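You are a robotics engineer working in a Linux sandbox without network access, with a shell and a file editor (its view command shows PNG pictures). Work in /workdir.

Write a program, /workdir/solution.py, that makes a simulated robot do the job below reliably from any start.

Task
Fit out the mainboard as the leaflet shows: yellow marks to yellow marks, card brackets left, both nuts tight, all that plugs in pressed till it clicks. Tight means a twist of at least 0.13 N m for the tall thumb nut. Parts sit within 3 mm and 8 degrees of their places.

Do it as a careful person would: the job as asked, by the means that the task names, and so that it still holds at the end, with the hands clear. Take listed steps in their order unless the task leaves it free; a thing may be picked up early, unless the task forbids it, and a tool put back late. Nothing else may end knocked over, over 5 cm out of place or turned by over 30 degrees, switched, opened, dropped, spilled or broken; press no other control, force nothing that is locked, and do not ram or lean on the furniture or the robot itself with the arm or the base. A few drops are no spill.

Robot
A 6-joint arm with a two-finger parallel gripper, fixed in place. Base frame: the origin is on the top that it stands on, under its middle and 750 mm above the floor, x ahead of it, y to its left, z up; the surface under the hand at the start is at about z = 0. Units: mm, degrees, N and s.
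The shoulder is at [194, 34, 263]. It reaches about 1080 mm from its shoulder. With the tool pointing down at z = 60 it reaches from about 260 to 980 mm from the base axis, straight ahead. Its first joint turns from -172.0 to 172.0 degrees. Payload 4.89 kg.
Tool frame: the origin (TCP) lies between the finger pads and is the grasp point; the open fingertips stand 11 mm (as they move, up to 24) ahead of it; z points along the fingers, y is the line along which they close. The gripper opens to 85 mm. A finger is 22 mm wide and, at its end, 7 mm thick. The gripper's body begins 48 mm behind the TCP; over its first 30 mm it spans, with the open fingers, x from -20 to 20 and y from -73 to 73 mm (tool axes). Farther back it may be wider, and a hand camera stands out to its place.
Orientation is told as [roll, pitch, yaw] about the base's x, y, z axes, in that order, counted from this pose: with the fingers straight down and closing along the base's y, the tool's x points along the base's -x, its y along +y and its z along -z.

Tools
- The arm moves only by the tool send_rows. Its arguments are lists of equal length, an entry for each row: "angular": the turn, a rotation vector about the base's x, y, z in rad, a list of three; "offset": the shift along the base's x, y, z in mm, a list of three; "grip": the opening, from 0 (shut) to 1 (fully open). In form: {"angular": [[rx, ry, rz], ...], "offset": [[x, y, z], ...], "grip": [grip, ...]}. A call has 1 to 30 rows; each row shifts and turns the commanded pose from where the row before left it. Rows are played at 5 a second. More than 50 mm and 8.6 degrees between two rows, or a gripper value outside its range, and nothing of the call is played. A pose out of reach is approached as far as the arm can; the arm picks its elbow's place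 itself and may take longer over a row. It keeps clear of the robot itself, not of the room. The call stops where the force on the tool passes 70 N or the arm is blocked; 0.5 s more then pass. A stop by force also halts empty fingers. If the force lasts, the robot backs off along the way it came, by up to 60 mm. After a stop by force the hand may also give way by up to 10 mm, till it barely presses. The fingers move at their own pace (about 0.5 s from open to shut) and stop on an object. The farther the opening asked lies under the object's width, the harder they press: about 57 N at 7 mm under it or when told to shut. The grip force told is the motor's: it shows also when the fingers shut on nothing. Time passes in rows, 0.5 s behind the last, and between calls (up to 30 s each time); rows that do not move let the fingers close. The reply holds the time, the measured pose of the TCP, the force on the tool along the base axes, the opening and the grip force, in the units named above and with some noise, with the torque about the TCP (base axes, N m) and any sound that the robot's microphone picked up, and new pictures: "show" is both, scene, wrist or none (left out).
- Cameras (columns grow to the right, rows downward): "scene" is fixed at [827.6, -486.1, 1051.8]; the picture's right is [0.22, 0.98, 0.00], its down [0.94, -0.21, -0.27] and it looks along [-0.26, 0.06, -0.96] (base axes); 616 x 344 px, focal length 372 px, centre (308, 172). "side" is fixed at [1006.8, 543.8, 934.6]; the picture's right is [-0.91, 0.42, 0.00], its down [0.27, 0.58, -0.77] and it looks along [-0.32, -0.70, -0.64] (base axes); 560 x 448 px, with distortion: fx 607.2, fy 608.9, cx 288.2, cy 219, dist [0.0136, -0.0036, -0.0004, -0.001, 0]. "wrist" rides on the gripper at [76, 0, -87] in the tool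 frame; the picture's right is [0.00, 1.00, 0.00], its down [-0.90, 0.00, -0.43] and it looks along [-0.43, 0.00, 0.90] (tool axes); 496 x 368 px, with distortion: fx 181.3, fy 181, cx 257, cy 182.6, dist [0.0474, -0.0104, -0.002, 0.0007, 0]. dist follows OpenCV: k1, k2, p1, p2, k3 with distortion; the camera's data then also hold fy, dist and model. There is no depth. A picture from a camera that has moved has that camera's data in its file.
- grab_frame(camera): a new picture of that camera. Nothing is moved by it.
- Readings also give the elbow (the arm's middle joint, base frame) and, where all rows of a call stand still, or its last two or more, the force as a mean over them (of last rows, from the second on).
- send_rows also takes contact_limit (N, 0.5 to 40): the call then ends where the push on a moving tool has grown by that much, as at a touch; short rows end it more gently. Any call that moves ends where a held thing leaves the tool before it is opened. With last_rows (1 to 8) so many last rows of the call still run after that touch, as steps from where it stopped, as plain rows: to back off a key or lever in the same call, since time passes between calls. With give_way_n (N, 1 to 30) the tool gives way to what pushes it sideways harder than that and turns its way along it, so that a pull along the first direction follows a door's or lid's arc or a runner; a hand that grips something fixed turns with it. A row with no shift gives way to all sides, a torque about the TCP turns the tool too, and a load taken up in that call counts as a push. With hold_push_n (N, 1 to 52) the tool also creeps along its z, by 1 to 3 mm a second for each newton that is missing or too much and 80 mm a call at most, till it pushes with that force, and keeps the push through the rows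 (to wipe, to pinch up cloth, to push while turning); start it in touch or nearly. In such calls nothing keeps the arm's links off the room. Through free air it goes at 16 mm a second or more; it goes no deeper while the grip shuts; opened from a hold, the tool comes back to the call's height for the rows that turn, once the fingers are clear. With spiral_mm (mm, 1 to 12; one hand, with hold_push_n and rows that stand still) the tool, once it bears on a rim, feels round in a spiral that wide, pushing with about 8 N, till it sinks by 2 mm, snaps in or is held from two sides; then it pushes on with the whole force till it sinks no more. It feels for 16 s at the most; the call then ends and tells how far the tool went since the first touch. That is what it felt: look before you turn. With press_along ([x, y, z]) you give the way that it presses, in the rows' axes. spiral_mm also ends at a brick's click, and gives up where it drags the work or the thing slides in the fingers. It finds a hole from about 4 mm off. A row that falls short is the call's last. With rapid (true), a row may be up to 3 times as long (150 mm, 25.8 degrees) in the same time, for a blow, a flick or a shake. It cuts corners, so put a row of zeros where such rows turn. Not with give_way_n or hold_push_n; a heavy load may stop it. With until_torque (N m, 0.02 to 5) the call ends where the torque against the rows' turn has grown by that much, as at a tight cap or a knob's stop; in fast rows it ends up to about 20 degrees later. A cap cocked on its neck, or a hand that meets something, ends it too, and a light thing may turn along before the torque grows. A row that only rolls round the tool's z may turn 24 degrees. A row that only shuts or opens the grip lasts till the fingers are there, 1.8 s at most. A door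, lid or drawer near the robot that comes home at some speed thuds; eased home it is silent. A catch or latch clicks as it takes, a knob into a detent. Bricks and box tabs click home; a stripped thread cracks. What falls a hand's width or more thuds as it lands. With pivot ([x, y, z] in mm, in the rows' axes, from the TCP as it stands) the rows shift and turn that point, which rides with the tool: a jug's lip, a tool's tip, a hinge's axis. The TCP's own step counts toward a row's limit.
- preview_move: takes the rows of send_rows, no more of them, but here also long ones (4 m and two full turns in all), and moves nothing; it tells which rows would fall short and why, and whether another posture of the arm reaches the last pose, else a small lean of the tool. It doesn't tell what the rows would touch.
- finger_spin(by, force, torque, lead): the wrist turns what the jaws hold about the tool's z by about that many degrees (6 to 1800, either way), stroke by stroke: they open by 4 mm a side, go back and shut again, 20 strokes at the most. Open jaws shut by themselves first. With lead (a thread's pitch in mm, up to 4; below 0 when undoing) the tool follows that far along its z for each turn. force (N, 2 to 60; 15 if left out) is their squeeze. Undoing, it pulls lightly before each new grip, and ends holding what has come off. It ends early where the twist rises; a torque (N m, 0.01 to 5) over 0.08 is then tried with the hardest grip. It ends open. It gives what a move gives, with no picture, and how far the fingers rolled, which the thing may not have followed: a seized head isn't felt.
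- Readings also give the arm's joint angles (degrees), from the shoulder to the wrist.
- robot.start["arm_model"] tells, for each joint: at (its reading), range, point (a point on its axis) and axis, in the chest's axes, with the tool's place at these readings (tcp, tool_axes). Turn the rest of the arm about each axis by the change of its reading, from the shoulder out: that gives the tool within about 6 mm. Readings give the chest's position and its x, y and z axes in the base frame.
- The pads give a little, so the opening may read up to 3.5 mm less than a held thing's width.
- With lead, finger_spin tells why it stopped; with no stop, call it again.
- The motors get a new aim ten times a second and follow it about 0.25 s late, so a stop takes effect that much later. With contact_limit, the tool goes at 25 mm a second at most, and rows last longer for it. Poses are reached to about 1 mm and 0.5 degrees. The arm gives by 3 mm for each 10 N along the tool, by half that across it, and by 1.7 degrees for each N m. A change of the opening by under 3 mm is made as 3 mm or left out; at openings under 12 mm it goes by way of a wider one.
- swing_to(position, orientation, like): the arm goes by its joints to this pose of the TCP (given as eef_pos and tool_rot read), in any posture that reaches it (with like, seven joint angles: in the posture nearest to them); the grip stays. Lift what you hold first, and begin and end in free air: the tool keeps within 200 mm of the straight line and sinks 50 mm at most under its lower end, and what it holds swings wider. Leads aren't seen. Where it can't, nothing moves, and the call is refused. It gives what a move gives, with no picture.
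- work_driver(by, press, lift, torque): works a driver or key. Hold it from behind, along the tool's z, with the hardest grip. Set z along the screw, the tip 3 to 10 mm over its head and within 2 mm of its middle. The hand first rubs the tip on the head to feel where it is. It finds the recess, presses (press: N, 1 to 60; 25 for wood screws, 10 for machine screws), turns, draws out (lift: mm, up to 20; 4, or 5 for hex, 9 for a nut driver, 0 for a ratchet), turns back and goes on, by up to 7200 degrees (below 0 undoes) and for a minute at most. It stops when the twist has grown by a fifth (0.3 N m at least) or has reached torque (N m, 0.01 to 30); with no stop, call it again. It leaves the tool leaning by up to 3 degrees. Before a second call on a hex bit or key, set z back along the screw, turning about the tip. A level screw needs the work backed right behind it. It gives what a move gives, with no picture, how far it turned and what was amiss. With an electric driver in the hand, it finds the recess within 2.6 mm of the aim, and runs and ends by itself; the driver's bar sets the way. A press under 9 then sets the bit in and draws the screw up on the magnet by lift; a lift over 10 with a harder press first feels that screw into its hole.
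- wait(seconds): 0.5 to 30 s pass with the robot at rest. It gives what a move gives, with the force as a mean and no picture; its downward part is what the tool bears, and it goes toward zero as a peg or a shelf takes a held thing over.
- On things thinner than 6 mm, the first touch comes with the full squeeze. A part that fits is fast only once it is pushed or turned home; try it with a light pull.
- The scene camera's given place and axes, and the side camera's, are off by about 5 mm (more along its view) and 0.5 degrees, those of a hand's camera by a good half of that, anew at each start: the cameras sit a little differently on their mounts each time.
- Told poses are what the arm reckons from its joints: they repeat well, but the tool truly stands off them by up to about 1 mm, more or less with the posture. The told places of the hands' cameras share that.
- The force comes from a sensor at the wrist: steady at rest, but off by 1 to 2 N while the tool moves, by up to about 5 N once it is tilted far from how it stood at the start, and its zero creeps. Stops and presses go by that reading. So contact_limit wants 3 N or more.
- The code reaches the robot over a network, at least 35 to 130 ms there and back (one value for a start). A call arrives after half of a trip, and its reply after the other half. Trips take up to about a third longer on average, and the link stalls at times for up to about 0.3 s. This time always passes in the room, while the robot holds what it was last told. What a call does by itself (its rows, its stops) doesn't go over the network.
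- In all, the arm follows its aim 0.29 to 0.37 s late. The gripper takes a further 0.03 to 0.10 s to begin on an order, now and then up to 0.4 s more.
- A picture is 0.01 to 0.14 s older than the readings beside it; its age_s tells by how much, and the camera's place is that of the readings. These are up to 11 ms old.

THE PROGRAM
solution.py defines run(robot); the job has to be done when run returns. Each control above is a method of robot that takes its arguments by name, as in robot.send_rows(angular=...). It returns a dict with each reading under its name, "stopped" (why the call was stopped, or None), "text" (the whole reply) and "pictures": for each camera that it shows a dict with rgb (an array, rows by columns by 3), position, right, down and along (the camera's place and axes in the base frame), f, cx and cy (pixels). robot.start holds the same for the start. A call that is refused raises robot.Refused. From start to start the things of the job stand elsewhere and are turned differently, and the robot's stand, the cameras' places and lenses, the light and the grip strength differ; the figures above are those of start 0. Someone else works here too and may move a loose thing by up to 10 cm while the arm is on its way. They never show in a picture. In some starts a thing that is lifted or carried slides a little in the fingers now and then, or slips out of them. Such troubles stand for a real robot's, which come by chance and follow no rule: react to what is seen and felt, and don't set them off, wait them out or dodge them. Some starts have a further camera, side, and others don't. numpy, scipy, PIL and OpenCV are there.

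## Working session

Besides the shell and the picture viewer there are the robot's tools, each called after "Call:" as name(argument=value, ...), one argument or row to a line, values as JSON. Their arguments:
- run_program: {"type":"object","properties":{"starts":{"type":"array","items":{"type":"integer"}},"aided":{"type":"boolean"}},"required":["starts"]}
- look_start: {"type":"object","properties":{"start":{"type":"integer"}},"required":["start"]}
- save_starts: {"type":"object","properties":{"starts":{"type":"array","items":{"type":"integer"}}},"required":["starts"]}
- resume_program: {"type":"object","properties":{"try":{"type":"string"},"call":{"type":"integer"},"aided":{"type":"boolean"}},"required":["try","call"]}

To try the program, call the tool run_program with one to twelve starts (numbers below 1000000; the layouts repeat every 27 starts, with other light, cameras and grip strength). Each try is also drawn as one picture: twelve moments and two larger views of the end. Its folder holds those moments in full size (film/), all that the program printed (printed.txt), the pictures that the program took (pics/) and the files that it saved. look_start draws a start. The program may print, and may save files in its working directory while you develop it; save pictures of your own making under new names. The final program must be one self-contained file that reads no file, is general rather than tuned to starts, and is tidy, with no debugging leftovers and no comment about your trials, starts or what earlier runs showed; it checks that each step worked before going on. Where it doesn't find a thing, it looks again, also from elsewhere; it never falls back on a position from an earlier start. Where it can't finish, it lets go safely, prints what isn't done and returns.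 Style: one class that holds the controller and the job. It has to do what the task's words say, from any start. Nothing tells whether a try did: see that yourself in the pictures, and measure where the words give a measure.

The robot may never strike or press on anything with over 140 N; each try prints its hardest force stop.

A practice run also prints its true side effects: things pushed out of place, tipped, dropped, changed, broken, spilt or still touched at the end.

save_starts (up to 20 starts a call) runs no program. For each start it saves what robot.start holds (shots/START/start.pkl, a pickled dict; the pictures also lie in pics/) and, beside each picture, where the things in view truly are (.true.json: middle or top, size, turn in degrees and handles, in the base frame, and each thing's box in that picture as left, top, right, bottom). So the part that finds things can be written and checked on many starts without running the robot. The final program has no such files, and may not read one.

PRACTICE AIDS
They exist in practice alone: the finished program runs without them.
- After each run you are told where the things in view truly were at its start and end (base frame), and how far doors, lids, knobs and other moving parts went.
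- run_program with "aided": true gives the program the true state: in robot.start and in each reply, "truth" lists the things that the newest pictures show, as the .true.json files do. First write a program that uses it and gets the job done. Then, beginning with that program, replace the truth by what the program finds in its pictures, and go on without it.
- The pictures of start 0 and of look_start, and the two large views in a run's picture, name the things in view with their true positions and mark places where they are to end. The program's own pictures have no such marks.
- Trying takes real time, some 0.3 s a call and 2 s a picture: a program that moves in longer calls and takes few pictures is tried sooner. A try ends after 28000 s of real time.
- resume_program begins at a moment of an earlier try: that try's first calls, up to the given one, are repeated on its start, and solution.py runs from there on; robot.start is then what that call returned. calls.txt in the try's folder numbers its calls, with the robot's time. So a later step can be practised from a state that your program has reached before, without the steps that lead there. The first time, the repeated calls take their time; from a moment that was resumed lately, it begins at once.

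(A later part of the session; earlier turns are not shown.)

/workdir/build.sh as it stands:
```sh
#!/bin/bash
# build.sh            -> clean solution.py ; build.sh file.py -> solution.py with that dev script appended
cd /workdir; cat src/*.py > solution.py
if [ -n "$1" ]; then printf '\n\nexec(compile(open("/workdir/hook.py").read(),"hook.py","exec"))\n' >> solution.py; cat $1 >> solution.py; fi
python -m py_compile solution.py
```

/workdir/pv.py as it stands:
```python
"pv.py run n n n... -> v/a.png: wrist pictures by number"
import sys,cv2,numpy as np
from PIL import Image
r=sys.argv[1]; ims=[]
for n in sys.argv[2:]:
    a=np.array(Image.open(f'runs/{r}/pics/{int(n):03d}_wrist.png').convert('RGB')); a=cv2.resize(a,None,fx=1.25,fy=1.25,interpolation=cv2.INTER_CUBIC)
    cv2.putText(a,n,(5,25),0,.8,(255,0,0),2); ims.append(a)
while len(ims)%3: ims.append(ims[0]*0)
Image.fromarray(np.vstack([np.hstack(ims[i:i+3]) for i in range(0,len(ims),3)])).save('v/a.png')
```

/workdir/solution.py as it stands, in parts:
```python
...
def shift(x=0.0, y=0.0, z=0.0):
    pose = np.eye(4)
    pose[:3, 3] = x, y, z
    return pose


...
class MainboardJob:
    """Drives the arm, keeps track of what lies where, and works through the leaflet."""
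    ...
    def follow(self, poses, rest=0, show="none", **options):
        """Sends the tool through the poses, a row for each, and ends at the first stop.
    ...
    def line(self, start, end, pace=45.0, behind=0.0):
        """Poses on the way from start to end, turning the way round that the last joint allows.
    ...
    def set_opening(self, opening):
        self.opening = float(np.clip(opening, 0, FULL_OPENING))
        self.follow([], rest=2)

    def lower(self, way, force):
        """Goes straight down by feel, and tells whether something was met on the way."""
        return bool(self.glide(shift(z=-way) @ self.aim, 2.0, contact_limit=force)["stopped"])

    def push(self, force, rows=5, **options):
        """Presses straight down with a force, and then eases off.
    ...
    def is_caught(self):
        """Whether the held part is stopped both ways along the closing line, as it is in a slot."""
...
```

View /workdir/v/a.png

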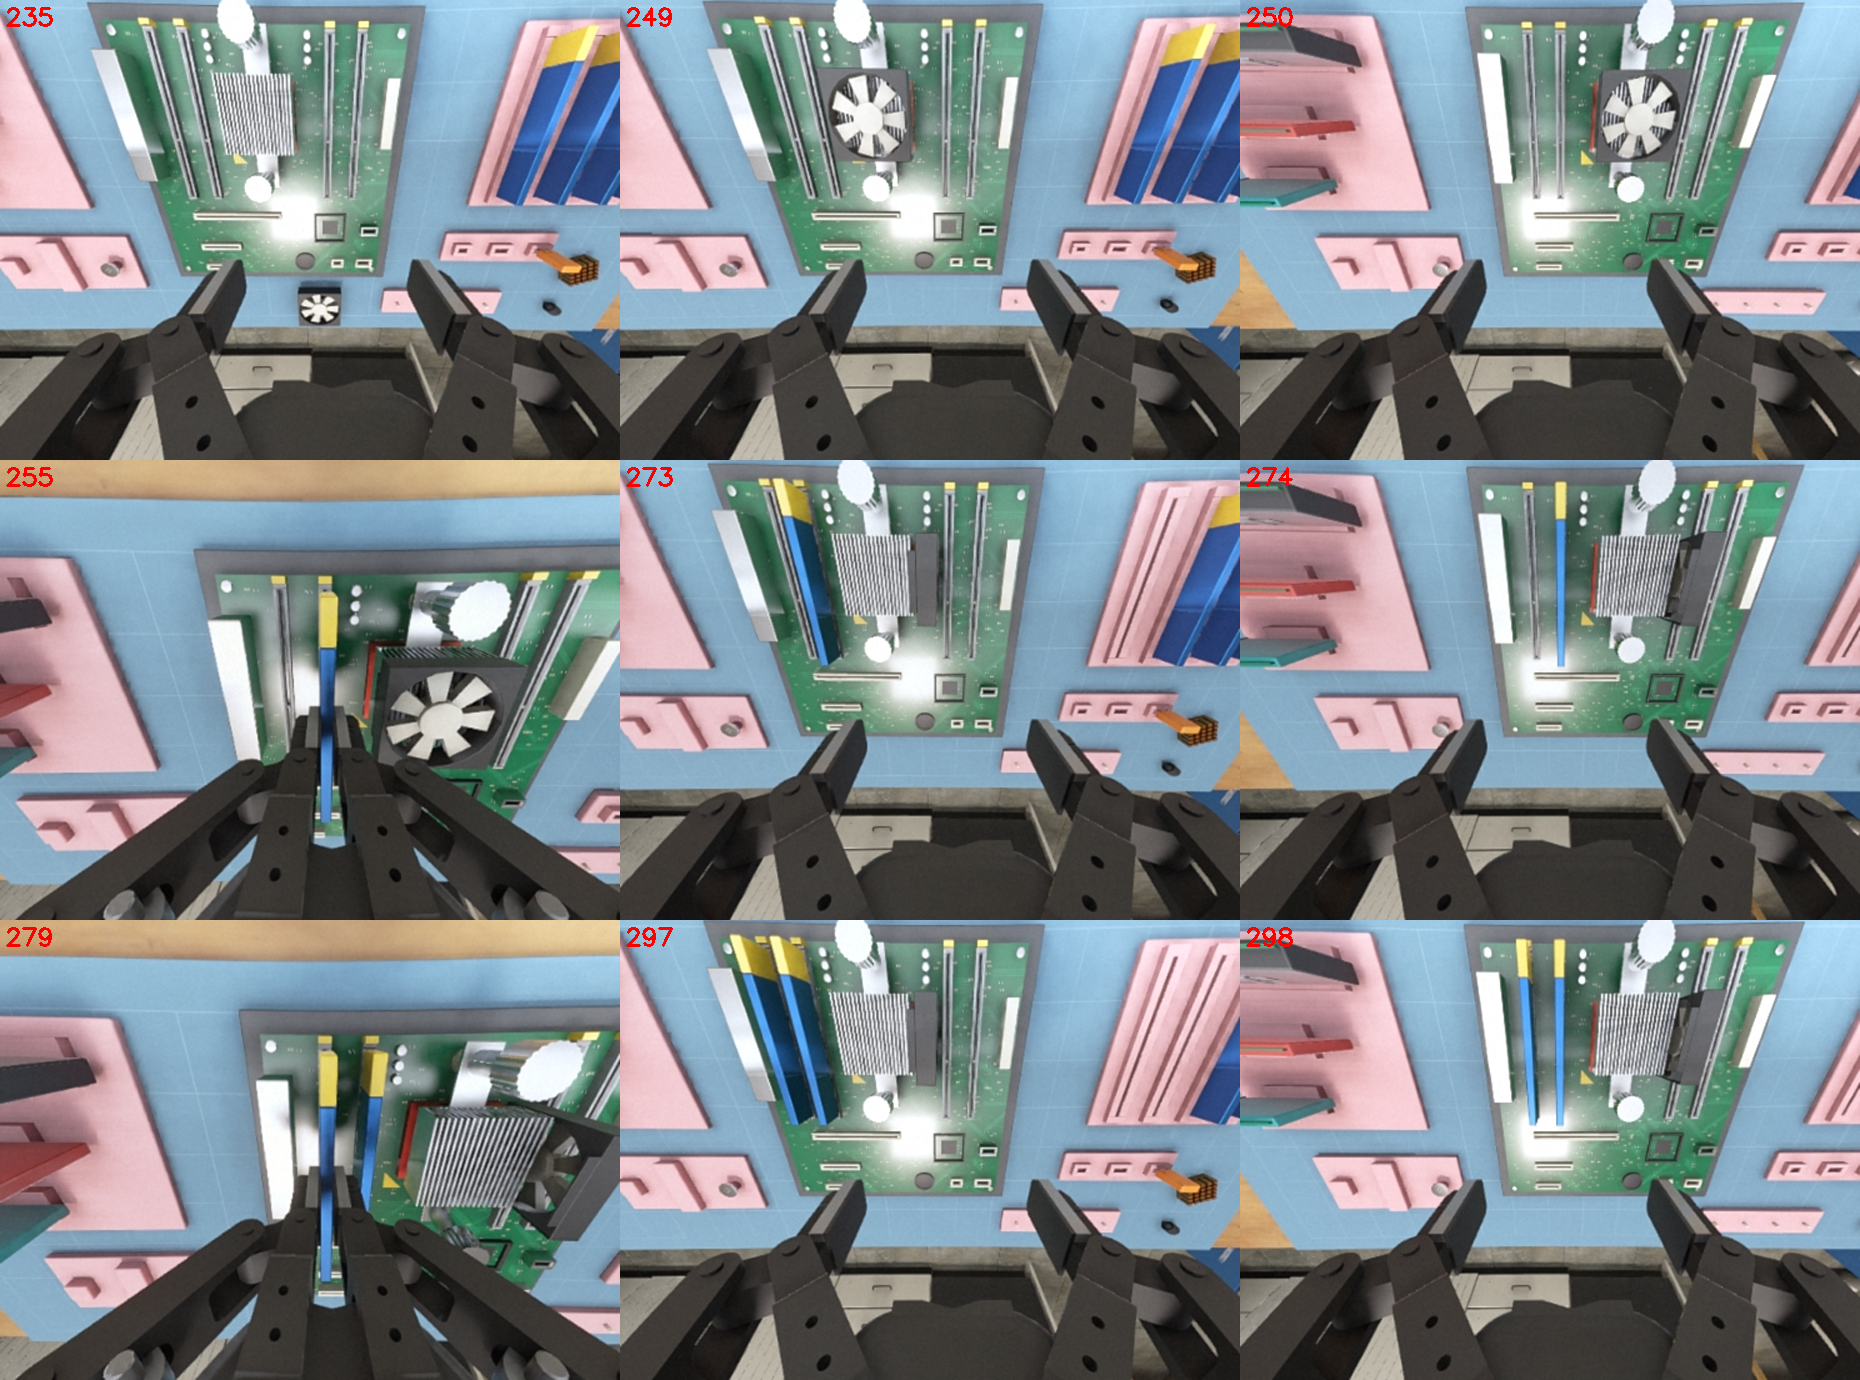

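```bash
cd /workdir && cat src/e_motion.py; sed -n 1,18p src/b_models.py; grep -n "def hand" -B3 -A40 src/b_models.py
```

```text
# ---------------------------------------------------------------- the controller and the job

COMPLIANCE = 0.3
HARDEST_PUSH = 52.0
SQUEEZE = 9.0
THREAD_PITCH = 0.8
NUT_TORQUE = 0.2
LEVEL_WITHIN = 0.8
EASY_REACH = 720.0
ATTEMPTS = 25
SURVEY_OFFSETS = (0, 45, -45)


class Setback(Exception):
    """A step did not go as planned."""


class MainboardJob:
    """Drives the arm, keeps track of what lies where, and works through the leaflet."""

    def __init__(self, robot):
        self.robot = robot
        self.troubles = (Setback, robot.Refused, ArithmeticError, LookupError, ValueError, cv2.error)
        self.base = np.add(robot.start["chest position"], robot.start["arm_model"]["point"][0])
        self.opening = FULL_OPENING
        self.mount = np.eye(4)
        self.gain = np.ones(3)
        self.mat = shift(z=MAT_THICKNESS)
        self.board = Record(model=BOARD, pose=None)
        self.board_pictures = []
        self.fixtures = []
        self.parts = []
        self.held = None
        self.clicked = False
        self.halfway = {}
        self.note(robot.start)
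        self.aim, self.tare = self.tool, self.force

    # ------------------------------------------------------------ moving

    def note(self, reading):
        self.tool = shift(*reading["eef_pos"]) @ turn("xyz", reading["tool_rot"]) @ aimed(0)
        self.width = reading["grip_width"]
        self.force = np.array(reading["wrist_force"])
        self.clicked |= any(sound in str(reading.get("heard")) for sound in ("snap", "click"))
        return reading

    def follow(self, poses, rest=0, show="none", **options):
        """Sends the tool through the poses, a row for each, and ends at the first stop.

        The arm misses each aim by a little. Its aim is reckoned from the rows sent and drawn only
        slowly toward the readings, so that one miss is not added to the next.
        """
        poses = [self.aim] + list(poses)
        steps = [difference(a, b) for a, b in zip(poses, poses[1:])] + [np.zeros(6)] * rest
        for first in range(0, len(steps), 30):
            rows = np.array(steps[first:first + 30])
            reading = self.note(self.robot.send_rows(
                angular=np.radians(rows[:, 3:]).tolist(), offset=rows[:, :3].tolist(),
                grip=[self.opening / FULL_OPENING] * len(rows),
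                show=show if first + 30 >= len(steps) else "none", **options))
            if reading["stopped"]:
                break
        miss = difference(poses[-1], self.tool)
        astray = reading["stopped"] or length(miss[:3]) > 1.3 or length(miss[3:]) > 1
        self.aim = self.tool if astray else nudged(poses[-1], 0.3 * miss)
        if "leant on" in reading["text"] and poses[-1][2, 3] < poses[0][2, 3]:
            raise Setback("the arm touched something")
        return reading

    def line(self, start, end, pace=45.0, behind=0.0):
        """Poses on the way from start to end, turning the way round that the last joint allows.

        What goes in a straight line is the point that far behind the TCP.
        """
        first, last = posture(self.base, start), posture(self.base, end)
        spin = np.r_[np.zeros(5), (last.swing - last.roll) - (first.swing - first.roll)]
        start, end = start @ shift(z=-behind), end @ shift(z=-behind)
        rest = difference(start, nudged(end, -spin))
        for count in counting(int(max(length(rest[:3]) / pace, abs(spin[5]) / 8.2)) + 1):
            poses = [nudged(nudged(start, rest * k / count), spin * k / count) @ shift(z=behind)
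                     for k in range(count + 1)]
            rows = np.array([difference(a, b) for a, b in zip(poses, poses[1:])])
            if length(rows[:, :3]).max() <= pace and length(rows[:, 3:]).max() <= 8.2:
                return poses[1:]

    def glide(self, goal, pace=45.0, **options):
        return self.follow(self.line(self.aim, goal, pace), **options)

    def move(self, poses, **options):
        """Follows poses on which nothing should stop the arm."""
        reading = self.follow(poses, **options)
        if reading["stopped"]:
            raise Setback(reading["stopped"])
        return reading

    def set_opening(self, opening):
        self.opening = float(np.clip(opening, 0, FULL_OPENING))
        self.follow([], rest=2)

    def lower(self, way, force):
        """Goes straight down by feel, and tells whether something was met on the way."""
        return bool(self.glide(shift(z=-way) @ self.aim, 2.0, contact_limit=force)["stopped"])

    def push(self, force, rows=5, **options):
        """Presses straight down with a force, and then eases off.

        What the arm cannot hold by feel is added by aiming deeper.
        """
        force += self.tare[2]
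        self.follow([], rest=rows, hold_push_n=float(np.clip(force, 1, HARDEST_PUSH)),
                    press_along=[0, 0, -1], **options)
        if force > HARDEST_PUSH + 3 and not self.clicked:
            deeper = shift(z=COMPLIANCE * (HARDEST_PUSH - force)) @ self.aim
            self.follow(self.line(self.aim, deeper, 1.5), rest=2)
        if (load := self.force[2] - self.tare[2]) > 3:
            self.aim = shift(z=-COMPLIANCE * load) @ self.tool
            self.glide(self.tool)

    def obstacles(self, skip):
        return [thing for thing in self.fixtures + self.parts
                if thing is not skip and thing is not self.held and thing.pose is not None]

    def gaps(self, points, skip=None, reach=30.0):
        """The distance from each point to the table or to the nearest thing on it."""
        least = points[:, 2] - (self.mat[2, 3] - MAT_THICKNESS)
        for thing in self.obstacles(skip):
            local, model = carry(inverse(thing.pose), points), thing.model
            near = (np.abs(local - model.middle) < model.half + reach).all(1)
            if near.any():
                least[near] = np.minimum(least[near], distance(model.solids, local[near]))
        return least

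    def room_for(self, tool, opening, skip=None, spare=13, reach=18.0):
        """The clearance of hand and arm with the tool at a pose, if the arm can get there."""
        arm, gripper = posture(self.base, tool), hand(round(opening))
        if arm.spare < spare:
            return -np.inf
        corners = carry(inverse(tool), np.vstack(
            [carry(thing.pose, thing.model.corners) for thing in self.obstacles(skip)] + [1e4 * UP]))
        corners = corners[(np.abs(corners - gripper.middle) < gripper.half + (55, reach, reach)).all(1)]
        return min(self.gaps(carry(tool, gripper.skin), skip, reach).min(),
                   distance(gripper.bulk, corners).min(initial=np.inf),
                   (self.gaps(arm.spine, reach=arm.girth.max() + reach) - arm.girth).min())

    def is_open(self, path):
        """Whether the hand, with what it holds, passes along the poses well clear of everything."""
        for tool in path:
            if self.room_for(tool, self.opening, spare=4) < 12:
                return False
            if self.held:
                load = carry(tool @ self.held.in_hand, self.held.model.skin)
                if self.gaps(load, reach=13).min() < 12:
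                    return False
        return True

    def travel(self, goal, show="none"):
        """Goes up, over and down to a pose in free air, no higher than it has to."""
        start, pace = self.aim, 30 if self.held else 45
        if self.is_open(self.line(start, goal, 15, HAND_LENGTH)):
            return self.move(self.line(start, goal, pace, HAND_LENGTH), rest=1, show=show)
        for height in max(start[2, 3], goal[2, 3]) + np.r_[0, 15, 30, 50, 80, 120, 170, 230, 300]:
            first, last = self.lifted(start, height), self.lifted(goal, height)
            if self.is_open([first] + self.line(first, last, 15, HAND_LENGTH)):
                return self.move(self.line(start, first, pace) + [first]
                                 + self.line(first, last, pace, HAND_LENGTH) + [last]
                                 + self.line(last, goal, pace), rest=1, show=show)
        raise Setback("no free way there")

    def lifted(self, tool, height):
        """The pose raised to a height, and drawn in as far as the arm needs for that."""
        raised = shift(z=height - tool[2, 3]) @ tool
        inward = unit((self.base - tool[:3, 3]) * (1, 1, 0))
        for way in range(0, 200, 10):
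            if posture(self.base, shift(*inward * way) @ raised).spare > 8:
                return shift(*inward * way) @ raised
        return raised

    def way_out(self, tool, opening):
        """How the open fingers get clear from a pose: upward, or else back along the tool.

        A slanting hand must also be free to rise from there, past whatever juts out above it.
        """
        ways, rises = [], (20, 40, 60) if lean(tool) < 150 else ()
        for axis in (UP, -tool[:3, 2]):
            path = [backed_off(tool, axis, share * HOVER) for share in (0.1, 0.25, 0.5, 0.75, 1)]
            rooms = [self.room_for(pose, opening, spare=4, reach=6) for pose in path]
            rooms += [self.room_for(shift(z=rise) @ path[-1], FULL_OPENING, spare=-np.inf, reach=6)
                      for rise in rises]
            ways.append(Record(end=path[-1], room=min(rooms)))
            if ways[0].room > 1.9:
                break
        return max(ways, key=lambda way: way.room)


# ---------------------------------------------------------------- the things
# The mat's origin lies on its top, under the middle of the board's usual place, and its axes are
# the leaflet's: x to the right, y up the page. The board has the same axes, with its origin on
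# its green card. A part's origin is the middle of its underside; it is mounted without a turn.

MAT_THICKNESS = 6.0
CARD_LEVEL = 16.7
HOLDER_LEVEL = 8.0
PAIR = (1, -1)

MAT = shape([box(920, 400, -MAT_THICKNESS, 0, y=-40, tint="mat", edges="top")])
LEAFLET_SPACE = shape([box(580, 120, 0, 305, y=60)])
LEAFLET_FOOT = shift(0, 185, -MAT_THICKNESS) @ turn("x", -24)

SOCKET_Y = 56.0
STUD_YS = (4.0, 108.0)
191-
192-
193-@lru_cache
194:def hand(opening):
195-    """The gripper's shape in the tool's axes, with points on its skin."""
196-    tip, half = fingertip(opening), opening / 2
197-    wide = max(half + 30, 62)
198-    pads = [box(22, 7, tip - 38, tip, y=side * (half + 3.5)) for side in PAIR]
199-    backs = [box(15, 6, tip - 40, tip - 7, y=side * (half + 10)) for side in PAIR]
200-    body = [box(39, 2 * wide, -100, -56), rod(76, -200, -100), box(24, 36, -125, -82, -44)]
201-    for side in PAIR:
202-        inner = min(half + 3, 20)
203-        body += [box(39, wide - inner, -56, tip - 54, y=side * (wide + inner) / 2),
204-                 box(30, 30, tip - 54, tip - 38, y=side * (half + 15))]
205-    model = shape(pads + backs + body)
206-    body += [box(34, 50, -122, -80, 83), box(39, 40, -56, -44)]
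207-    model.bulk = pads + backs + body
208-    model.skin = np.vstack([skin(solid, spacing) for solids, spacing in ((pads, 3.5), (backs, 7), (body, 16))
209-                            for solid in solids])
210-    return model
211-
212-
213-def posture(base, tool):
214-    """The first and last joints' angles, balls that enclose the arm, and what it has to spare."""
215-    forward = tool[:3, 2]
216-    wrist = tool[:3, 3] - HAND_LENGTH * forward - base
217-    swing = heading(wrist) - np.degrees(np.arcsin(min(ARM_OFFSET / length(wrist[:2]), 1)))
218-    outward, sideways = turn("z", swing)[:3, :2].T
219-    link = unit(np.cross(forward, sideways))
220-    inner = wrist - WRIST_LINK * link
221-    end = inner - ARM_OFFSET * sideways
222-    span = length(end)
223-    bend = np.clip((UPPER_ARM ** 2 + span ** 2 - FOREARM ** 2) / (2 * UPPER_ARM * span), -1, 1)
224-    rise = np.arctan2(end[2], end @ outward) + np.arccos(bend)
225-    elbow = UPPER_ARM * (np.cos(rise) * outward + np.sin(rise) * UP)
226-    joints = [wrist + 70 * forward, wrist - 20 * forward, wrist, inner, end - 20 * sideways, end, elbow]
227-    spine = np.vstack([np.linspace(a, b, int(length(b - a) / 40) + 2)
228-                       for a, b in zip(joints, joints[1:])])
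229-    low_forearm = (length(spine - end) < ARM_OFFSET + 1) & (spine[:, 2] + base[2] < 200)
230-    roll = np.degrees(np.arctan2(link @ tool[:3, 1], -link @ tool[:3, 0]))
231-    spare = min(UPPER_ARM + FOREARM - span, span - 240, 175 - abs(roll), length(wrist[:2]) - 210,
232-                250 * (0.9 - abs(forward @ sideways)))
233-    return Record(swing=swing, roll=roll, spine=spine + base, girth=np.where(low_forearm, 80, 50),
234-                  spare=spare)
```

```bash
cd /workdir && cat src/d_grips.py; cat hook.py; cat x4.py; cat off.py
```

```text
# ---------------------------------------------------------------- grips

FINGER_GAP = 4.0
LEAST_GAP = 2.0
HOVER = 35.0
STEEPEST = 56.0
TOPPLE = 15.0


def finger_corners(width):
    return np.array([(11 * side, 0, fingertip(width)) for side in PAIR])


def pad_contact(model, grip, width):
    """Where the less covered pad lies on the part, as points in the tool's axes, four to a mm2."""
    x, z = np.meshgrid(np.arange(-10.75, 11, 0.5), fingertip(width) - np.arange(0.25, 24, 0.5))
    pads = [np.stack([x, np.full(x.shape, side * (width / 2 - 0.6)), z], -1) for side in PAIR]
    return min((pad[distance(model.solids, carry(grip, pad)) < 0] for pad in pads), key=len)


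def spins(kind):
    """The turns about its own axis in which a part fits."""
    return [turn("z", yaw) for yaw in np.arange(0, 360, 360 / (kind.ways or 12))]


def lookalikes(kind):
    """The turns of a part, in its own axes, after which it looks much the same but isn't."""
    bulk = shift(*max(kind.model.solids, key=lambda solid: solid.half.prod()).middle)
    if kind.bladed:
        turns = [np.eye(4)] + [turn(axis, 180) for axis in "xyz"]
    else:
        turns = [turn("z", yaw) for yaw in np.arange(0, 360 / (kind.ways or 360), 15 if kind.play else 90)]
    return [bulk @ spin @ inverse(bulk) for spin in turns]


def pinch_frames(kind, up):
    """Frames on a part whose y axis the fingers may close along, each with the width there."""
    for axis, width, *middle in kind.pinches:
        base = {"x": turn("z", 90), "y": np.eye(4), "z": turn("x", 90), None: turn("z", heading(up))}
        for yaw in range(0, 360, 180 if axis else 15):
            frame = shift(*middle) @ base[axis] @ turn("z", yaw)
            if abs(frame[:3, 1] @ up) < (0.75 if axis else 0.3):
                yield frame, width


def tops(kind, frame, up, purpose):
    """The part's axes that may point up once it has been moved with a pinch.

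    To mount or to stand it, that is its own z axis. To lay it, it is turned about the closing line
    onto a side; a flat part is then left leaning, to fall the right way up.
    """
    if purpose != "lay":
        return [UP]
    faces = [side * frame[:3, axis] for side in PAIR for axis in (0, 2)]
    leaning = np.tan(np.radians(TOPPLE)) * bool(kind.proud)
    return [unit(face + leaning * UP) for face in faces if abs(face[2]) < 0.5 and face @ up < 0.8
            and (kind.bladed or np.ptp(kind.model.corners @ face) < TALLEST_REST)]


def pinches(kind, up, purpose):
    """Tool poses, in a part's axes, that suit both how it lies and how it is to be put down.

    Each comes with the part's axis that will then point up. The fingers lean about their closing
    line, and their corners keep off the ground at both ends of the move. A part is best mounted
    with the fingers upright, and not seen end on by the camera.
    """
    corners, mounting = kind.model.corners, purpose == "mount"
    steepest = 90.5 if kind.model.radius > 60 and kind.bladed else STEEPEST + 7.5 * (purpose == "lay")
    most = steepest if not mounting else STEEPEST if kind.bladed else 1 if kind is NUT else 28
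    for frame, width in pinch_frames(kind, up):
        aside = length(frame[:3, 3] - kind.model.middle)
        for top in tops(kind, frame, up, purpose):
            floor = (corners @ top).min() + (1 if purpose == "stand" and not kind.flips else -3)
            for tilt in range(-180, 180, 3):
                pose = frame @ aimed(0, tilt) @ shift(z=12 - fingertip(width))
                first, last = np.degrees(np.arccos(np.clip(-pose[:3, 2] @ np.c_[up, top], -1, 1)))
                if first > steepest or last > most:
                    continue
                for axis, level in ((top, kind.reach if mounting else floor),
                                    (up, (corners @ up).min() + (-3 if kind.bladed else min(1, kind.reach)))):
                    low = (carry(pose, finger_corners(width)) @ axis).min()
                    pose = backed_off(pose, axis, max(level - low, 0))
                end_on = max(unit(carry(pose, CAMERA_SPOT) - kind.model.middle)[2] - 0.86, 0)
                cost = (first / 40) ** 2 + (last / 40) ** 2 + (last / 6 + 30 * end_on) * mounting + aside / 20
                yield Record(pose=pose, width=width, top=top, merit=-cost, rough=False)


def backed_off(tool, axis, height):
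    """A tool pose raised along an axis, with no shift along its closing line."""
    way = unit(axis - (axis @ tool[:3, 1]) * tool[:3, 1])
    return shift(*way * height / (way @ axis)) @ tool


def closing_lines(kind, up):
    """Directions across a part, in its axes, that are level enough to close the fingers along."""
    step = 30 if kind.pinches[0][0] is None else 90
    axes = [UP] + [turn("z", yaw)[:3, 0] for yaw in range(0, 180, step)]
    lines = []
    for line in axes + [unit(axis - up * (axis @ up)) for axis in axes if abs(axis @ up) < 0.95]:
        if abs(line @ up) < 0.75 and all(abs(line @ other) < 0.995 for other in lines):
            lines.append(line)
    return lines


def clamps(kind, up):
    """Rough grips on a part that lies askew or hemmed in, across whatever comes between the pads.

    They serve only to take it to open ground, where it is put down on the face that is lowest.
    """
    faces = sorted([*np.eye(3), *-np.eye(3)], key=lambda face: -face @ up)[:2]
    for line, tilt in product(closing_lines(kind, up), range(-45, 46, 15)):
        down = unit(line * (line @ up) - up)
        frame = np.eye(4)
        frame[:3, :3] = np.c_[np.cross(line, down), line, down]
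        frame = frame @ turn("y", tilt)
        top = next((face for face in faces if face @ frame[:3, 2] < -0.6), up)
        local = kind.dense @ frame[:3, :3]
        for x in np.arange(local[:, 0].min() - 6, local[:, 0].max() + 7, 3 + kind.model.radius / 12):
            slab = local[np.abs(local[:, 0] - x) < 11]
            for tip in slab[:, 2].min() + np.r_[np.geomspace(2, 26, 9), np.clip(np.ptp(slab[:, 2]) - 0.6, 2, 30)]:
                pad = slab[slab[:, 2] < tip]
                low, high = pad[:, 1].min(), pad[:, 1].max()
                one, other = pad[pad[:, 1] < low + 0.5, ::2], pad[pad[:, 1] > high - 0.5, ::2]
                bite = tip - max(one[:, 1].min(), other[:, 1].min())
                skew = length(np.maximum(np.maximum(one.min(0) - other.max(0),
                                                    other.min(0) - one.max(0)), 0)) / (high - low + 1)
                if bite > 1.5 and skew < 0.45 and 1.3 < high - low < FULL_OPENING - 6:
                    pose = frame @ shift(x, (low + high) / 2, tip - fingertip(high - low))
                    aside = length(np.cross(pose[:3, 3] - kind.model.middle, up))
                    merit = (1.5 * np.log(min(bite, 10)) + 0.5 * np.log(min(np.ptp(pad[:, 0]), 15) + 1)
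                             - 6 * skew - aside / 25 - 4 * (1 + frame[:3, 2] @ up))
                    for flip in (0, 180):
                        yield Record(pose=pose @ turn("z", flip), width=high - low, top=top,
                                     merit=merit, rough=True)


def pushers(points, yaw):
    """Poses of the shut fingers just behind a cloud of points, to push it toward yaw.

    They have to meet a steep face, or they would ride up over it.
    """
    local = carry(turn("z", -yaw), points)
    low, high = local.min(0), local.max(0)
    for share, height in product((0.5, 0.3, 0.7, 0.1, 0.9), np.linspace(low[2] + 1, high[2] - 2, 9)):
        aside = low[1] + share * (high[1] - low[1])
        met = local[(np.abs(local[:, 1] - aside) < 7) & (local[:, 2] > height + 0.5)]
        front = met[met[:, 0] < met[:, 0].min(initial=np.inf) + 2]
        if front[:, 2].max(initial=-np.inf) - height < min(4, (high[2] - low[2]) / 2):
            continue
        for tilt, swing in product((0, 20, -20, 40, -40), range(0, 360, 90)):
            tip = shift(met[:, 0].min() - 15, aside, height + 11 * abs(np.sin(np.radians(tilt))))
            yield turn("z", yaw) @ tip @ aimed(swing, tilt) @ shift(z=-fingertip(0))
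# dev only: records views, logs fits and stops, keeps the job's state for resuming
import pickle, time, json, os, traceback
VIEWS=[]; T0=time.time(); LOGF=open('log.txt','w'); CALLS=[0]; CLOCK=[0]; JOB=[None]
def L(*a):
    print(f'[{CALLS[0]} {CLOCK[0]:.0f}s]',*a,file=LOGF,flush=True)
def desc(T): return f"{np.round(T[:3,3],2)} yaw {heading(T[:3,0]):.1f} lean {lean(T):.1f}"
def dd(a,b): return np.round(difference(a,b),2).tolist()
np.set_printoptions(suppress=True,linewidth=200)
def mname(m): return ([k.name for k in LEAFLET_ORDER if k.model is m]+['board' if m is BOARD else 'other'])[0]
def rel():
    j=JOB[0]; P=getattr(j,'_place',None)
    if P is None or not j.held: return ''
    d=difference(P,j.tool@j.held.in_hand); return f'REL {d[:3].round(2)} {d[3:].round(1)}'
WALL=[100*60]
class Stop(BaseException): pass
class Spy:
    def __init__(s,r): s.r=r; s.start=r.start; s.Refused=r.Refused; s.truth=r.start.get('truth')
    def __getattr__(s,n):
        def call(**k):
            CALLS[0]+=1
            if time.time()-T0>WALL[0]: raise Stop()
            try: r=getattr(s.r,n)(**k)
            except s.Refused as e: L('REFUSED',n,e); raise
            CLOCK[0]=r.get('clock',0)
            o={a:b for a,b in k.items() if a not in('angular','offset','grip','show','press_along')}
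            extra={a:b for a,b in r.items() if a not in s.start and a not in('stopped','text','pictures','truth')}
            if 'eef_pos' in r and (o or r.get('stopped') or extra):
                JOB[0].note(r); L('  ',n if n!='send_rows' else '',o,'->',r.get('stopped'),rel() or r['eef_pos'],'F',r['wrist_force'],'T',r['ft_torque'],'w',r['grip_width'],extra or '')
                if n=='finger_spin': L(r['text'][:600].replace('\n',' | '))
            if r.get('truth'): s.truth=r['truth']
            s.last=r
            return r
        return call
_look=MainboardJob.look_from
def _hooked(self,tool):
    v=_look(self,tool); VIEWS.append(dict(tag=getattr(self,'tag',''),told=v.told,pose=v.pose,tool=v.tool,width=self.width,focal=v.focal,centre=v.centre,distortion=v.distortion,image=cv2.imencode('.png',np.clip(v.image,0,255).astype(np.uint8))[1],call=CALLS[0],poses=[p.pose for p in self.parts],board=self.board.pose,mat=self.mat,truth=self.robot.truth)); v.number=len(VIEWS)-1
    return v
MainboardJob.look_from=_hooked
FITS=[]; DEPTH=[0]
_search,_fit=search,fit_edges
def _logfit(w,views,model,start,f):
    ns=[getattr(v,'number',-1) for v in views]; FITS.append(dict(kind=mname(model),views=ns,pose=f.pose,start=start,score=f.score,merit=getattr(f,'merit',None),who=w))
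    L('    ',w,len(FITS)-1,mname(model),'v',ns[:4],f'score {f.score:.2f} seen {f.seen:.0f}',f'merit {f.merit:.2f} e{f.edges:.2f} c{f.colours:.2f}' if hasattr(f,'merit') else '',dd(start@shift(*model.middle),f.pose@shift(*model.middle)),f'lean {lean(f.pose):.1f}')
def search(views,model,poses,*a,**k):
    DEPTH[0]+=1
    try: f=_search(views,model,poses,*a,**k)
    finally: DEPTH[0]-=1
    if not DEPTH[0]: _logfit('search',views,model,poses[0],f)
    return f
def fit_edges(views,model,pose,*a,**k):
    f=_fit(views,model,pose,*a,**k)
    if not DEPTH[0]: _logfit('fit',views,model,pose,f)
    return f
_cal=calibrate
def calibrate(*a):
    DEPTH[0]+=1; c=_cal(*a); DEPTH[0]-=1; L('calibrated',round(c.score,2),dd(np.eye(4),c.mount),desc(c.pose)); return c
def _trace(name,show,after=None):
    f=getattr(MainboardJob,name)
    def g(self,*a,**k):
        if show: L('>',name,show(self,*a,**k))
        r=f(self,*a,**k)
        if after: L('<',name,after(self,r,*a,**k))
        return r
    setattr(MainboardJob,name,g)
def tru(j,p):
    t=[t for t in j.robot.truth or [] if t['name']==p.kind.name]
    if not t or p.pose is None: return ''
    t=min(t,key=lambda t:length(t['centre']-centre(p))); return f"TRUE-EST {(t['centre']-centre(p)).round(1)} tilt {t['tilt']} yaw {t['yaw']} (est {heading(p.pose[:3,0]):.0f})"
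def _ins(j,p,seat): j._place=j.board.pose@seat; return ''
def _rel(j): s=rel(); j._place=None; return s+f' w {j.width}'
_trace('pick',lambda j,p,g:f'{p.kind.name} at {carry(inverse(j.mat),centre(p)).round(1)} lean {lean(p.pose):.0f} tilt {180-lean(p.pose@g.pose):.0f} {"ROUGH " if g.rough else ""}w {g.width:.1f} area {len(pad_contact(p.model,g.pose,g.width))/4:.0f} room {g.room:.1f}',lambda j,r,p,g:f'w {j.width} of {g.width} {tru(j,p)}')
_trace('set_down',lambda j,p,P:f'at {carry(inverse(j.mat),P[:3,3]).round(1)} lean {lean(P):.0f} w {j.width}')
_trace('mount_part',lambda j,p,s:f'tilt {180-lean(j.board.pose@s@inverse(p.in_hand)):.0f} w {j.width} seat {s[:2,3]} spin {heading(s[:3,0]):.0f}')
_trace('insert',_ins); _trace('release',_rel); _trace('press_home',lambda j,p:f'seat z {p.pose[2,3]:.2f} top+tip {p.pose[2,3]+p.model.corners[:,2].max()+fingertip(0):.2f}',lambda j,r,p:f'height {r:.2f} clicked {j.clicked}')
_trace('line_up',None,lambda j,r,p,g:rel()); _trace('let_go',lambda j:f'held {j.held and j.held.kind.name} w {j.width}'); _trace('find_again',lambda j,p:p.kind.name)
_trace('sits',None,lambda j,r,p,s:f'{r} clicked {j.clicked} {tru(j,p)}'); _trace('is_caught',None,lambda j,r:r); _trace('tighten',None,lambda j,r,*a:r)
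_trace('inspect',lambda j,p,P,known=False:f'{p.kind.name} at {carry(inverse(j.mat)@P,p.model.middle).round(1)} lean {lean(P):.0f} known {known}',lambda j,r,p,*a,**k:f'{r:.2f} '+(f'lean {lean(p.pose):.0f} '+tru(j,p) if r else ''))
_trace('shove',lambda j,p:p.kind.name); _trace('make_sure',None,lambda j,r,p,*a:f'HOME {tru(j,p)}'); _trace('look_under',lambda j,*a:'')
_trace('plan_for',None,lambda j,r,p:f'cpu {time.process_time():.0f}')
_fih=fit_in_hand
def fit_in_hand(view,model,pose,*a,**k):
    DEPTH[0]+=1
    try: f=_fih(view,model,pose,*a,**k)
    finally: DEPTH[0]-=1
    _logfit('inhand',[view],model,pose,f); return f
_psu=plus_side_up
def plus_side_up(views,pose):
    r=_psu(views,pose); L('plus side up',lean(r)<90); return r
_init=Setback.__init__
def _sb(self,*a): L('SETBACK',*a); _init(self,*a)
Setback.__init__=_sb
_ji=MainboardJob.__init__
def _jinit(self,robot): JOB[0]=self; _ji(self,Spy(robot))
MainboardJob.__init__=_jinit
def save_state(j):
    d={k:v for k,v in j.__dict__.items() if k not in('robot','troubles','parts','fixtures','board','held','tool','width','force','board_pictures')}
    d['_parts']=[{k:v for k,v in p.__dict__.items() if k not in('kind','model')}|{'name':p.kind.name} for p in j.parts]; d['_board']=j.board.pose
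    d['_held']=[k for k,p in enumerate(j.parts) if p is j.held]
    os.makedirs('states',exist_ok=True); pickle.dump(d,open(f'states/{CALLS[0]}.pkl','wb')); L('STATE',CALLS[0],f'wall {time.time()-T0:.0f}s cpu {time.process_time():.0f}s')
def load_state(j,f):
    d=pickle.load(open(f,'rb')); K={k.name:k for k in LEAFLET_ORDER}; CALLS[0]=int(os.path.basename(f)[:-4])
    j.parts=[Record(kind=K[p['name']],model=K[p['name']].model,**{k:v for k,v in p.items() if k!='name'}) for p in d.pop('_parts')]; j.board.pose=d.pop('_board')
    for k in d.pop('_held'): j.held=j.parts[k]
    j.__dict__.update(d); j.furnish(j.mat)
def save_views(extra=None):
    pickle.dump(dict(views=VIEWS,extra=extra,fits=FITS),open('views.pkl','wb'))
ATTEMPTS=6
def run(robot):
    j=MainboardJob(robot)
    try:
        j.get_bearings(); save_state(j)
        for p in j.parts: L('STOCK',p.kind.name,None if p.pose is None else desc(inverse(j.mat)@p.pose))
        for p in j.parts:
            L('=====',p.kind.name)
            try: j.install(p)
            except Setback as e:
                print('FAILED',e)
                try: j.let_go()
                except Setback: pass
            save_state(j); save_views()
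        j.glide(j.lifted(j.aim,260))
    except Stop: print('WALL LIMIT')
    except Exception: L(traceback.format_exc()); print(traceback.format_exc()[-600:])
    save_views()
from dev import *
import os
START=load('009_start0')[1]['start']
def state(d,call=None):
    fs=sorted(glob.glob(f'/workdir/runs/{d}/states/*.pkl'),key=lambda f:int(os.path.basename(f)[:-4]))
    f=fs[-1] if call is None else [f for f in fs if int(os.path.basename(f)[:-4])>=call][0]
    s=pickle.load(open(f,'rb')); K={k.name:k for k in LEAFLET_ORDER}; j=MainboardJob(Record(start=START,Refused=RuntimeError))
    j.parts=[Record(kind=K[p['name']],model=K[p['name']].model,**{k:v for k,v in p.items() if k!='name'}) for p in s.pop('_parts')]; j.board.pose=s.pop('_board'); s.pop('_held')
    j.__dict__.update(s); j.furnish(j.mat); j.tool=j.aim; return j
def part(j,name): return [p for p in j.parts if name in p.kind.name and p.seat is None][0]
```

```bash
cd /workdir && cp solution.py tmp/clean_023.py && cat > x8.py <<'E'
def run(robot):
    j=MainboardJob(robot); j.opening=0.0
    send=robot.send_rows
    class R:
        Refused=robot.Refused
        def send_rows(s,**k):
            k['show']='wrist'; r=send(**k)
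            print({a:b for a,b in k.items() if a not in('angular','offset','grip','show','press_along')},np.sum(k['offset'],0).round(1),round(k['grip'][-1]*85,1),'->',r['stopped'],r['eef_pos'],r['tool_rot'],r['wrist_force'],r['ft_torque'],r['grip_width'],r['grip_force'],r.get('heard'))
            return r
    j.robot=R(); print(robot.start['text'][:500])
    j.lower(15,4); j.push(9,spiral_mm=3); j.push(28,6); print(j.is_caught()); j.push(42,6)
    robot.grab_frame(camera='side'); robot.grab_frame(camera='scene')
    j.set_opening(14.8); j.follow(j.line(j.aim,shift(z=35)@j.aim,10))
E
cat src/*.py x8.py > solution.py; python -m py_compile solution.py
```

```text
(no output)
```

Call:
resume_program(
  try="024_start240",
  call=220,
)

```text
start 240: the program ran to its end; ended at 922 s after 14 calls; force stops 0; side effects: none; picture: runs/025_start240/film.png
truly, at the start (base frame, mm): mainboard middle [596.0, -350.0, 28.0], turned 90.0 degrees; processor middle [711.0, -679.0, 26.0], turned -180.0 degrees; socket frame middle [711.0, -620.0, 27.0], turned 90.0 degrees; heat sink middle [781.0, -440.0, 22.0], turned -180.0 degrees; spacer middle [569.0, -175.0, 13.0], turned 96.0 degrees; spacer middle [808.0, -144.0, 13.0], turned -100.0 degrees; memory stick middle [551.0, -107.0, 32.0], turned 90.0 degrees; memory stick middle [551.0, -69.0, 32.0], turned 90.0 degrees; memory stick middle [551.0, -31.0, 32.0], turned 90.0 degrees; memory stick middle [551.0, 7.0, 32.0], turned 90.0 degrees; graphics card middle [496.0, -651.0, 52.0], turned 90.0 degrees; sound card middle [552.0, -663.0, 52.0], turned 90.0 degrees; network card middle [607.0, -683.0, 52.0], turned 90.0 degrees; beeper middle [782.0, 22.0, 14.0], turned 64.0 degrees;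 power switch middle [494.0, 87.0, 13.0], turned -41.0 degrees; boot stick middle [686.0, -35.0, 36.0], turned 90.0 degrees
truly, at the end (base frame, mm): mainboard middle [596.0, -349.0, 28.0], turned 90.0 degrees; socket frame middle [540.0, -349.0, 26.0], turned 90.0 degrees; heat sink middle [540.0, -349.0, 46.0], turned 90.0 degrees; spacer middle [591.0, -349.0, 29.0], turned 66.0 degrees; memory stick middle [548.0, -407.0, 41.0], turned 90.0 degrees; memory stick middle [551.0, -69.0, 32.0], turned 90.0 degrees; memory stick middle [551.0, -31.0, 32.0], turned 90.0 degrees; memory stick middle [551.0, 7.0, 32.0], turned 90.0 degrees; graphics card middle [496.0, -651.0, 52.0], turned 90.0 degrees; sound card middle [552.0, -663.0, 52.0], turned 90.0 degrees; network card middle [607.0, -683.0, 52.0], turned 90.0 degrees; beeper middle [782.0, 22.0, 14.0], turned 78.0 degrees; power switch middle [494.0, 87.0, 13.0], turned -41.0 degrees; boot stick middle [686.0, -35.0, 36.0], turned 90.0 degrees; coin cell middle [711.0, -558.0, 26.0], turned 90.0 degrees; chip cooler middle [718.0, 27.0, 15.0], turned 24.0 degrees
1, 75.9]
tool_rot: [0.1, 0.0, -0.2]
wrist_force: [0.7, 0.2, -0.3]
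ft_torque: [-0.01, 0.09, 0.03]
grip_width: 6.6
grip_force: 62.1
joint angles: [-52.0, 36.5, 0.0, 100.4, 136.8, 90.0, -51.8]
elbow: [220.9, -195.0, 605.0]
joints allow a turn about the tool's z of: [220.0, -120.0]
chest position: [0.1, -0.0, 263.2]
chest axes: [[1.0, 0.0, 0.0], [0.0, 1.0, 0.0], [0.0, 0.0, 1.0]]
{'contact_limit': 4} [  0.   0. -15.] 0.0 -> stopped in row 5: the force on the tool changed by as much as was asked; the commanded pose now lies on the row's line, as far along as the tool got [547.8, -406.4, 72.7] [0.1, 0.0, -0.2] [0.8, -0.1, 0.1] [0.05, 0.13, 0.02] 6.6 62.3 None
{'hold_push_n': 8.7, 'spiral_mm': 3} [0. 0. 0.] 0.0 -> stopped in row 5: it sank and bears again, or is held from two sides; the commanded pose is now the measured one [547.3, -405.8, 71.8] [-0.4, -0.6, -0.5] [0.8, -0.1, 0.1] [0.05, 0.07, -0.01] 6.6 62.3 None
{'hold_push_n': 27.7} [0. 0. 0.] 0.0 -> None [547.1, -406.4, 69.1] [-0.3, -0.7, -0.4] [-5.8, 6.9, 27.1] [0.28, 0.11, 0.04] 6.6 62.4 None
{} [0.  0.  8.2] 0.0 -> None [547.1, -406.4, 69.1] [-0.2, -0.7, -0.4] [-0.9, 1.8, 7.1] [0.12, 0.19, 0.02] 6.6 62.7 None
{'contact_limit': 3.5} [ 0.  3. -0.] 0.0 -> stopped in row 4: the force on the tool changed by as much as was asked; the commanded pose now lies on the row's line, as far along as the tool got [547.1, -406.3, 69.2] [-0.3, -0.7, -0.4] [0.8, -1.2, 0.3] [0.06, 0.25, -0.01] 6.6 62.5 None
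{} [ 0.  -0.1 -0.1] 0.0 -> None [547.1, -406.3, 69.2] [-0.3, -0.7, -0.4] [0.0, -1.0, -0.3] [0.04, 0.02, 0.02] 6.6 62.2 None
{'contact_limit': 3.5} [-0. -3. -0.] 0.0 -> stopped in row 4: the force on the tool changed by as much as was asked; the commanded pose now lies on the row's line, as far along as the tool got [547.1, -406.5, 69.3] [0.0, -0.7, -0.4] [1.1, 0.2, 0.7] [0.08, 0.33, 0.0] 6.6 62.0 None
{} [ 0.   0.1 -0.2] 0.0 -> None [547.1, -406.2, 69.3] [-0.4, -0.7, -0.4] [0.0, 0.6, -0.7] [0.12, -0.08, 0.04] 6.6 62.1 None
True
{'hold_push_n': 41.7} [0. 0. 0.] 0.0 -> None [547.6, -406.6, 65.4] [-0.3, -0.6, -0.4] [-8.9, 11.0, 42.8] [0.45, 0.52, 0.01] 6.6 62.3 snap
{} [ 0.   0.  12.9] 0.0 -> None [547.7, -406.5, 65.5] [-0.4, -0.6, -0.4] [-2.5, 4.0, 11.8] [0.12, 0.15, 0.02] 6.6 61.7 None
{} [0. 0. 0.] 14.8 -> None [547.7, -406.4, 65.4] [-0.4, -0.6, -0.4] [0.5, -0.1, -0.5] [0.04, 0.08, 0.02] 14.7 0.1 None
{} [ 0.  0. 35.] 14.8 -> None [547.6, -406.1, 96.0] [-0.4, -0.6, -0.4] [0.9, 0.1, -1.4] [-0.01, 0.14, 0.02] 14.7 0.0 None
```

```bash
cd /workdir && ./build.sh && ls runs/025_start240/pics | grep png | tail -20 | tr '\n' ' '; python pv.py 025_start240 $(ls runs/025_start240/pics | grep wrist.png | tail -12 | sed -n '1p;3p;9p;10p;11p;12p' | cut -c1-3)
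```

```text
262_wrist.png 263_wrist.png 264_wrist.png 265_wrist.png 266_wrist.png 267_wrist.png 268_wrist.png 269_wrist.png 270_wrist.png 271_wrist.png 272_side.png 273_scene.png 274_wrist.png 275_wrist.png 
```

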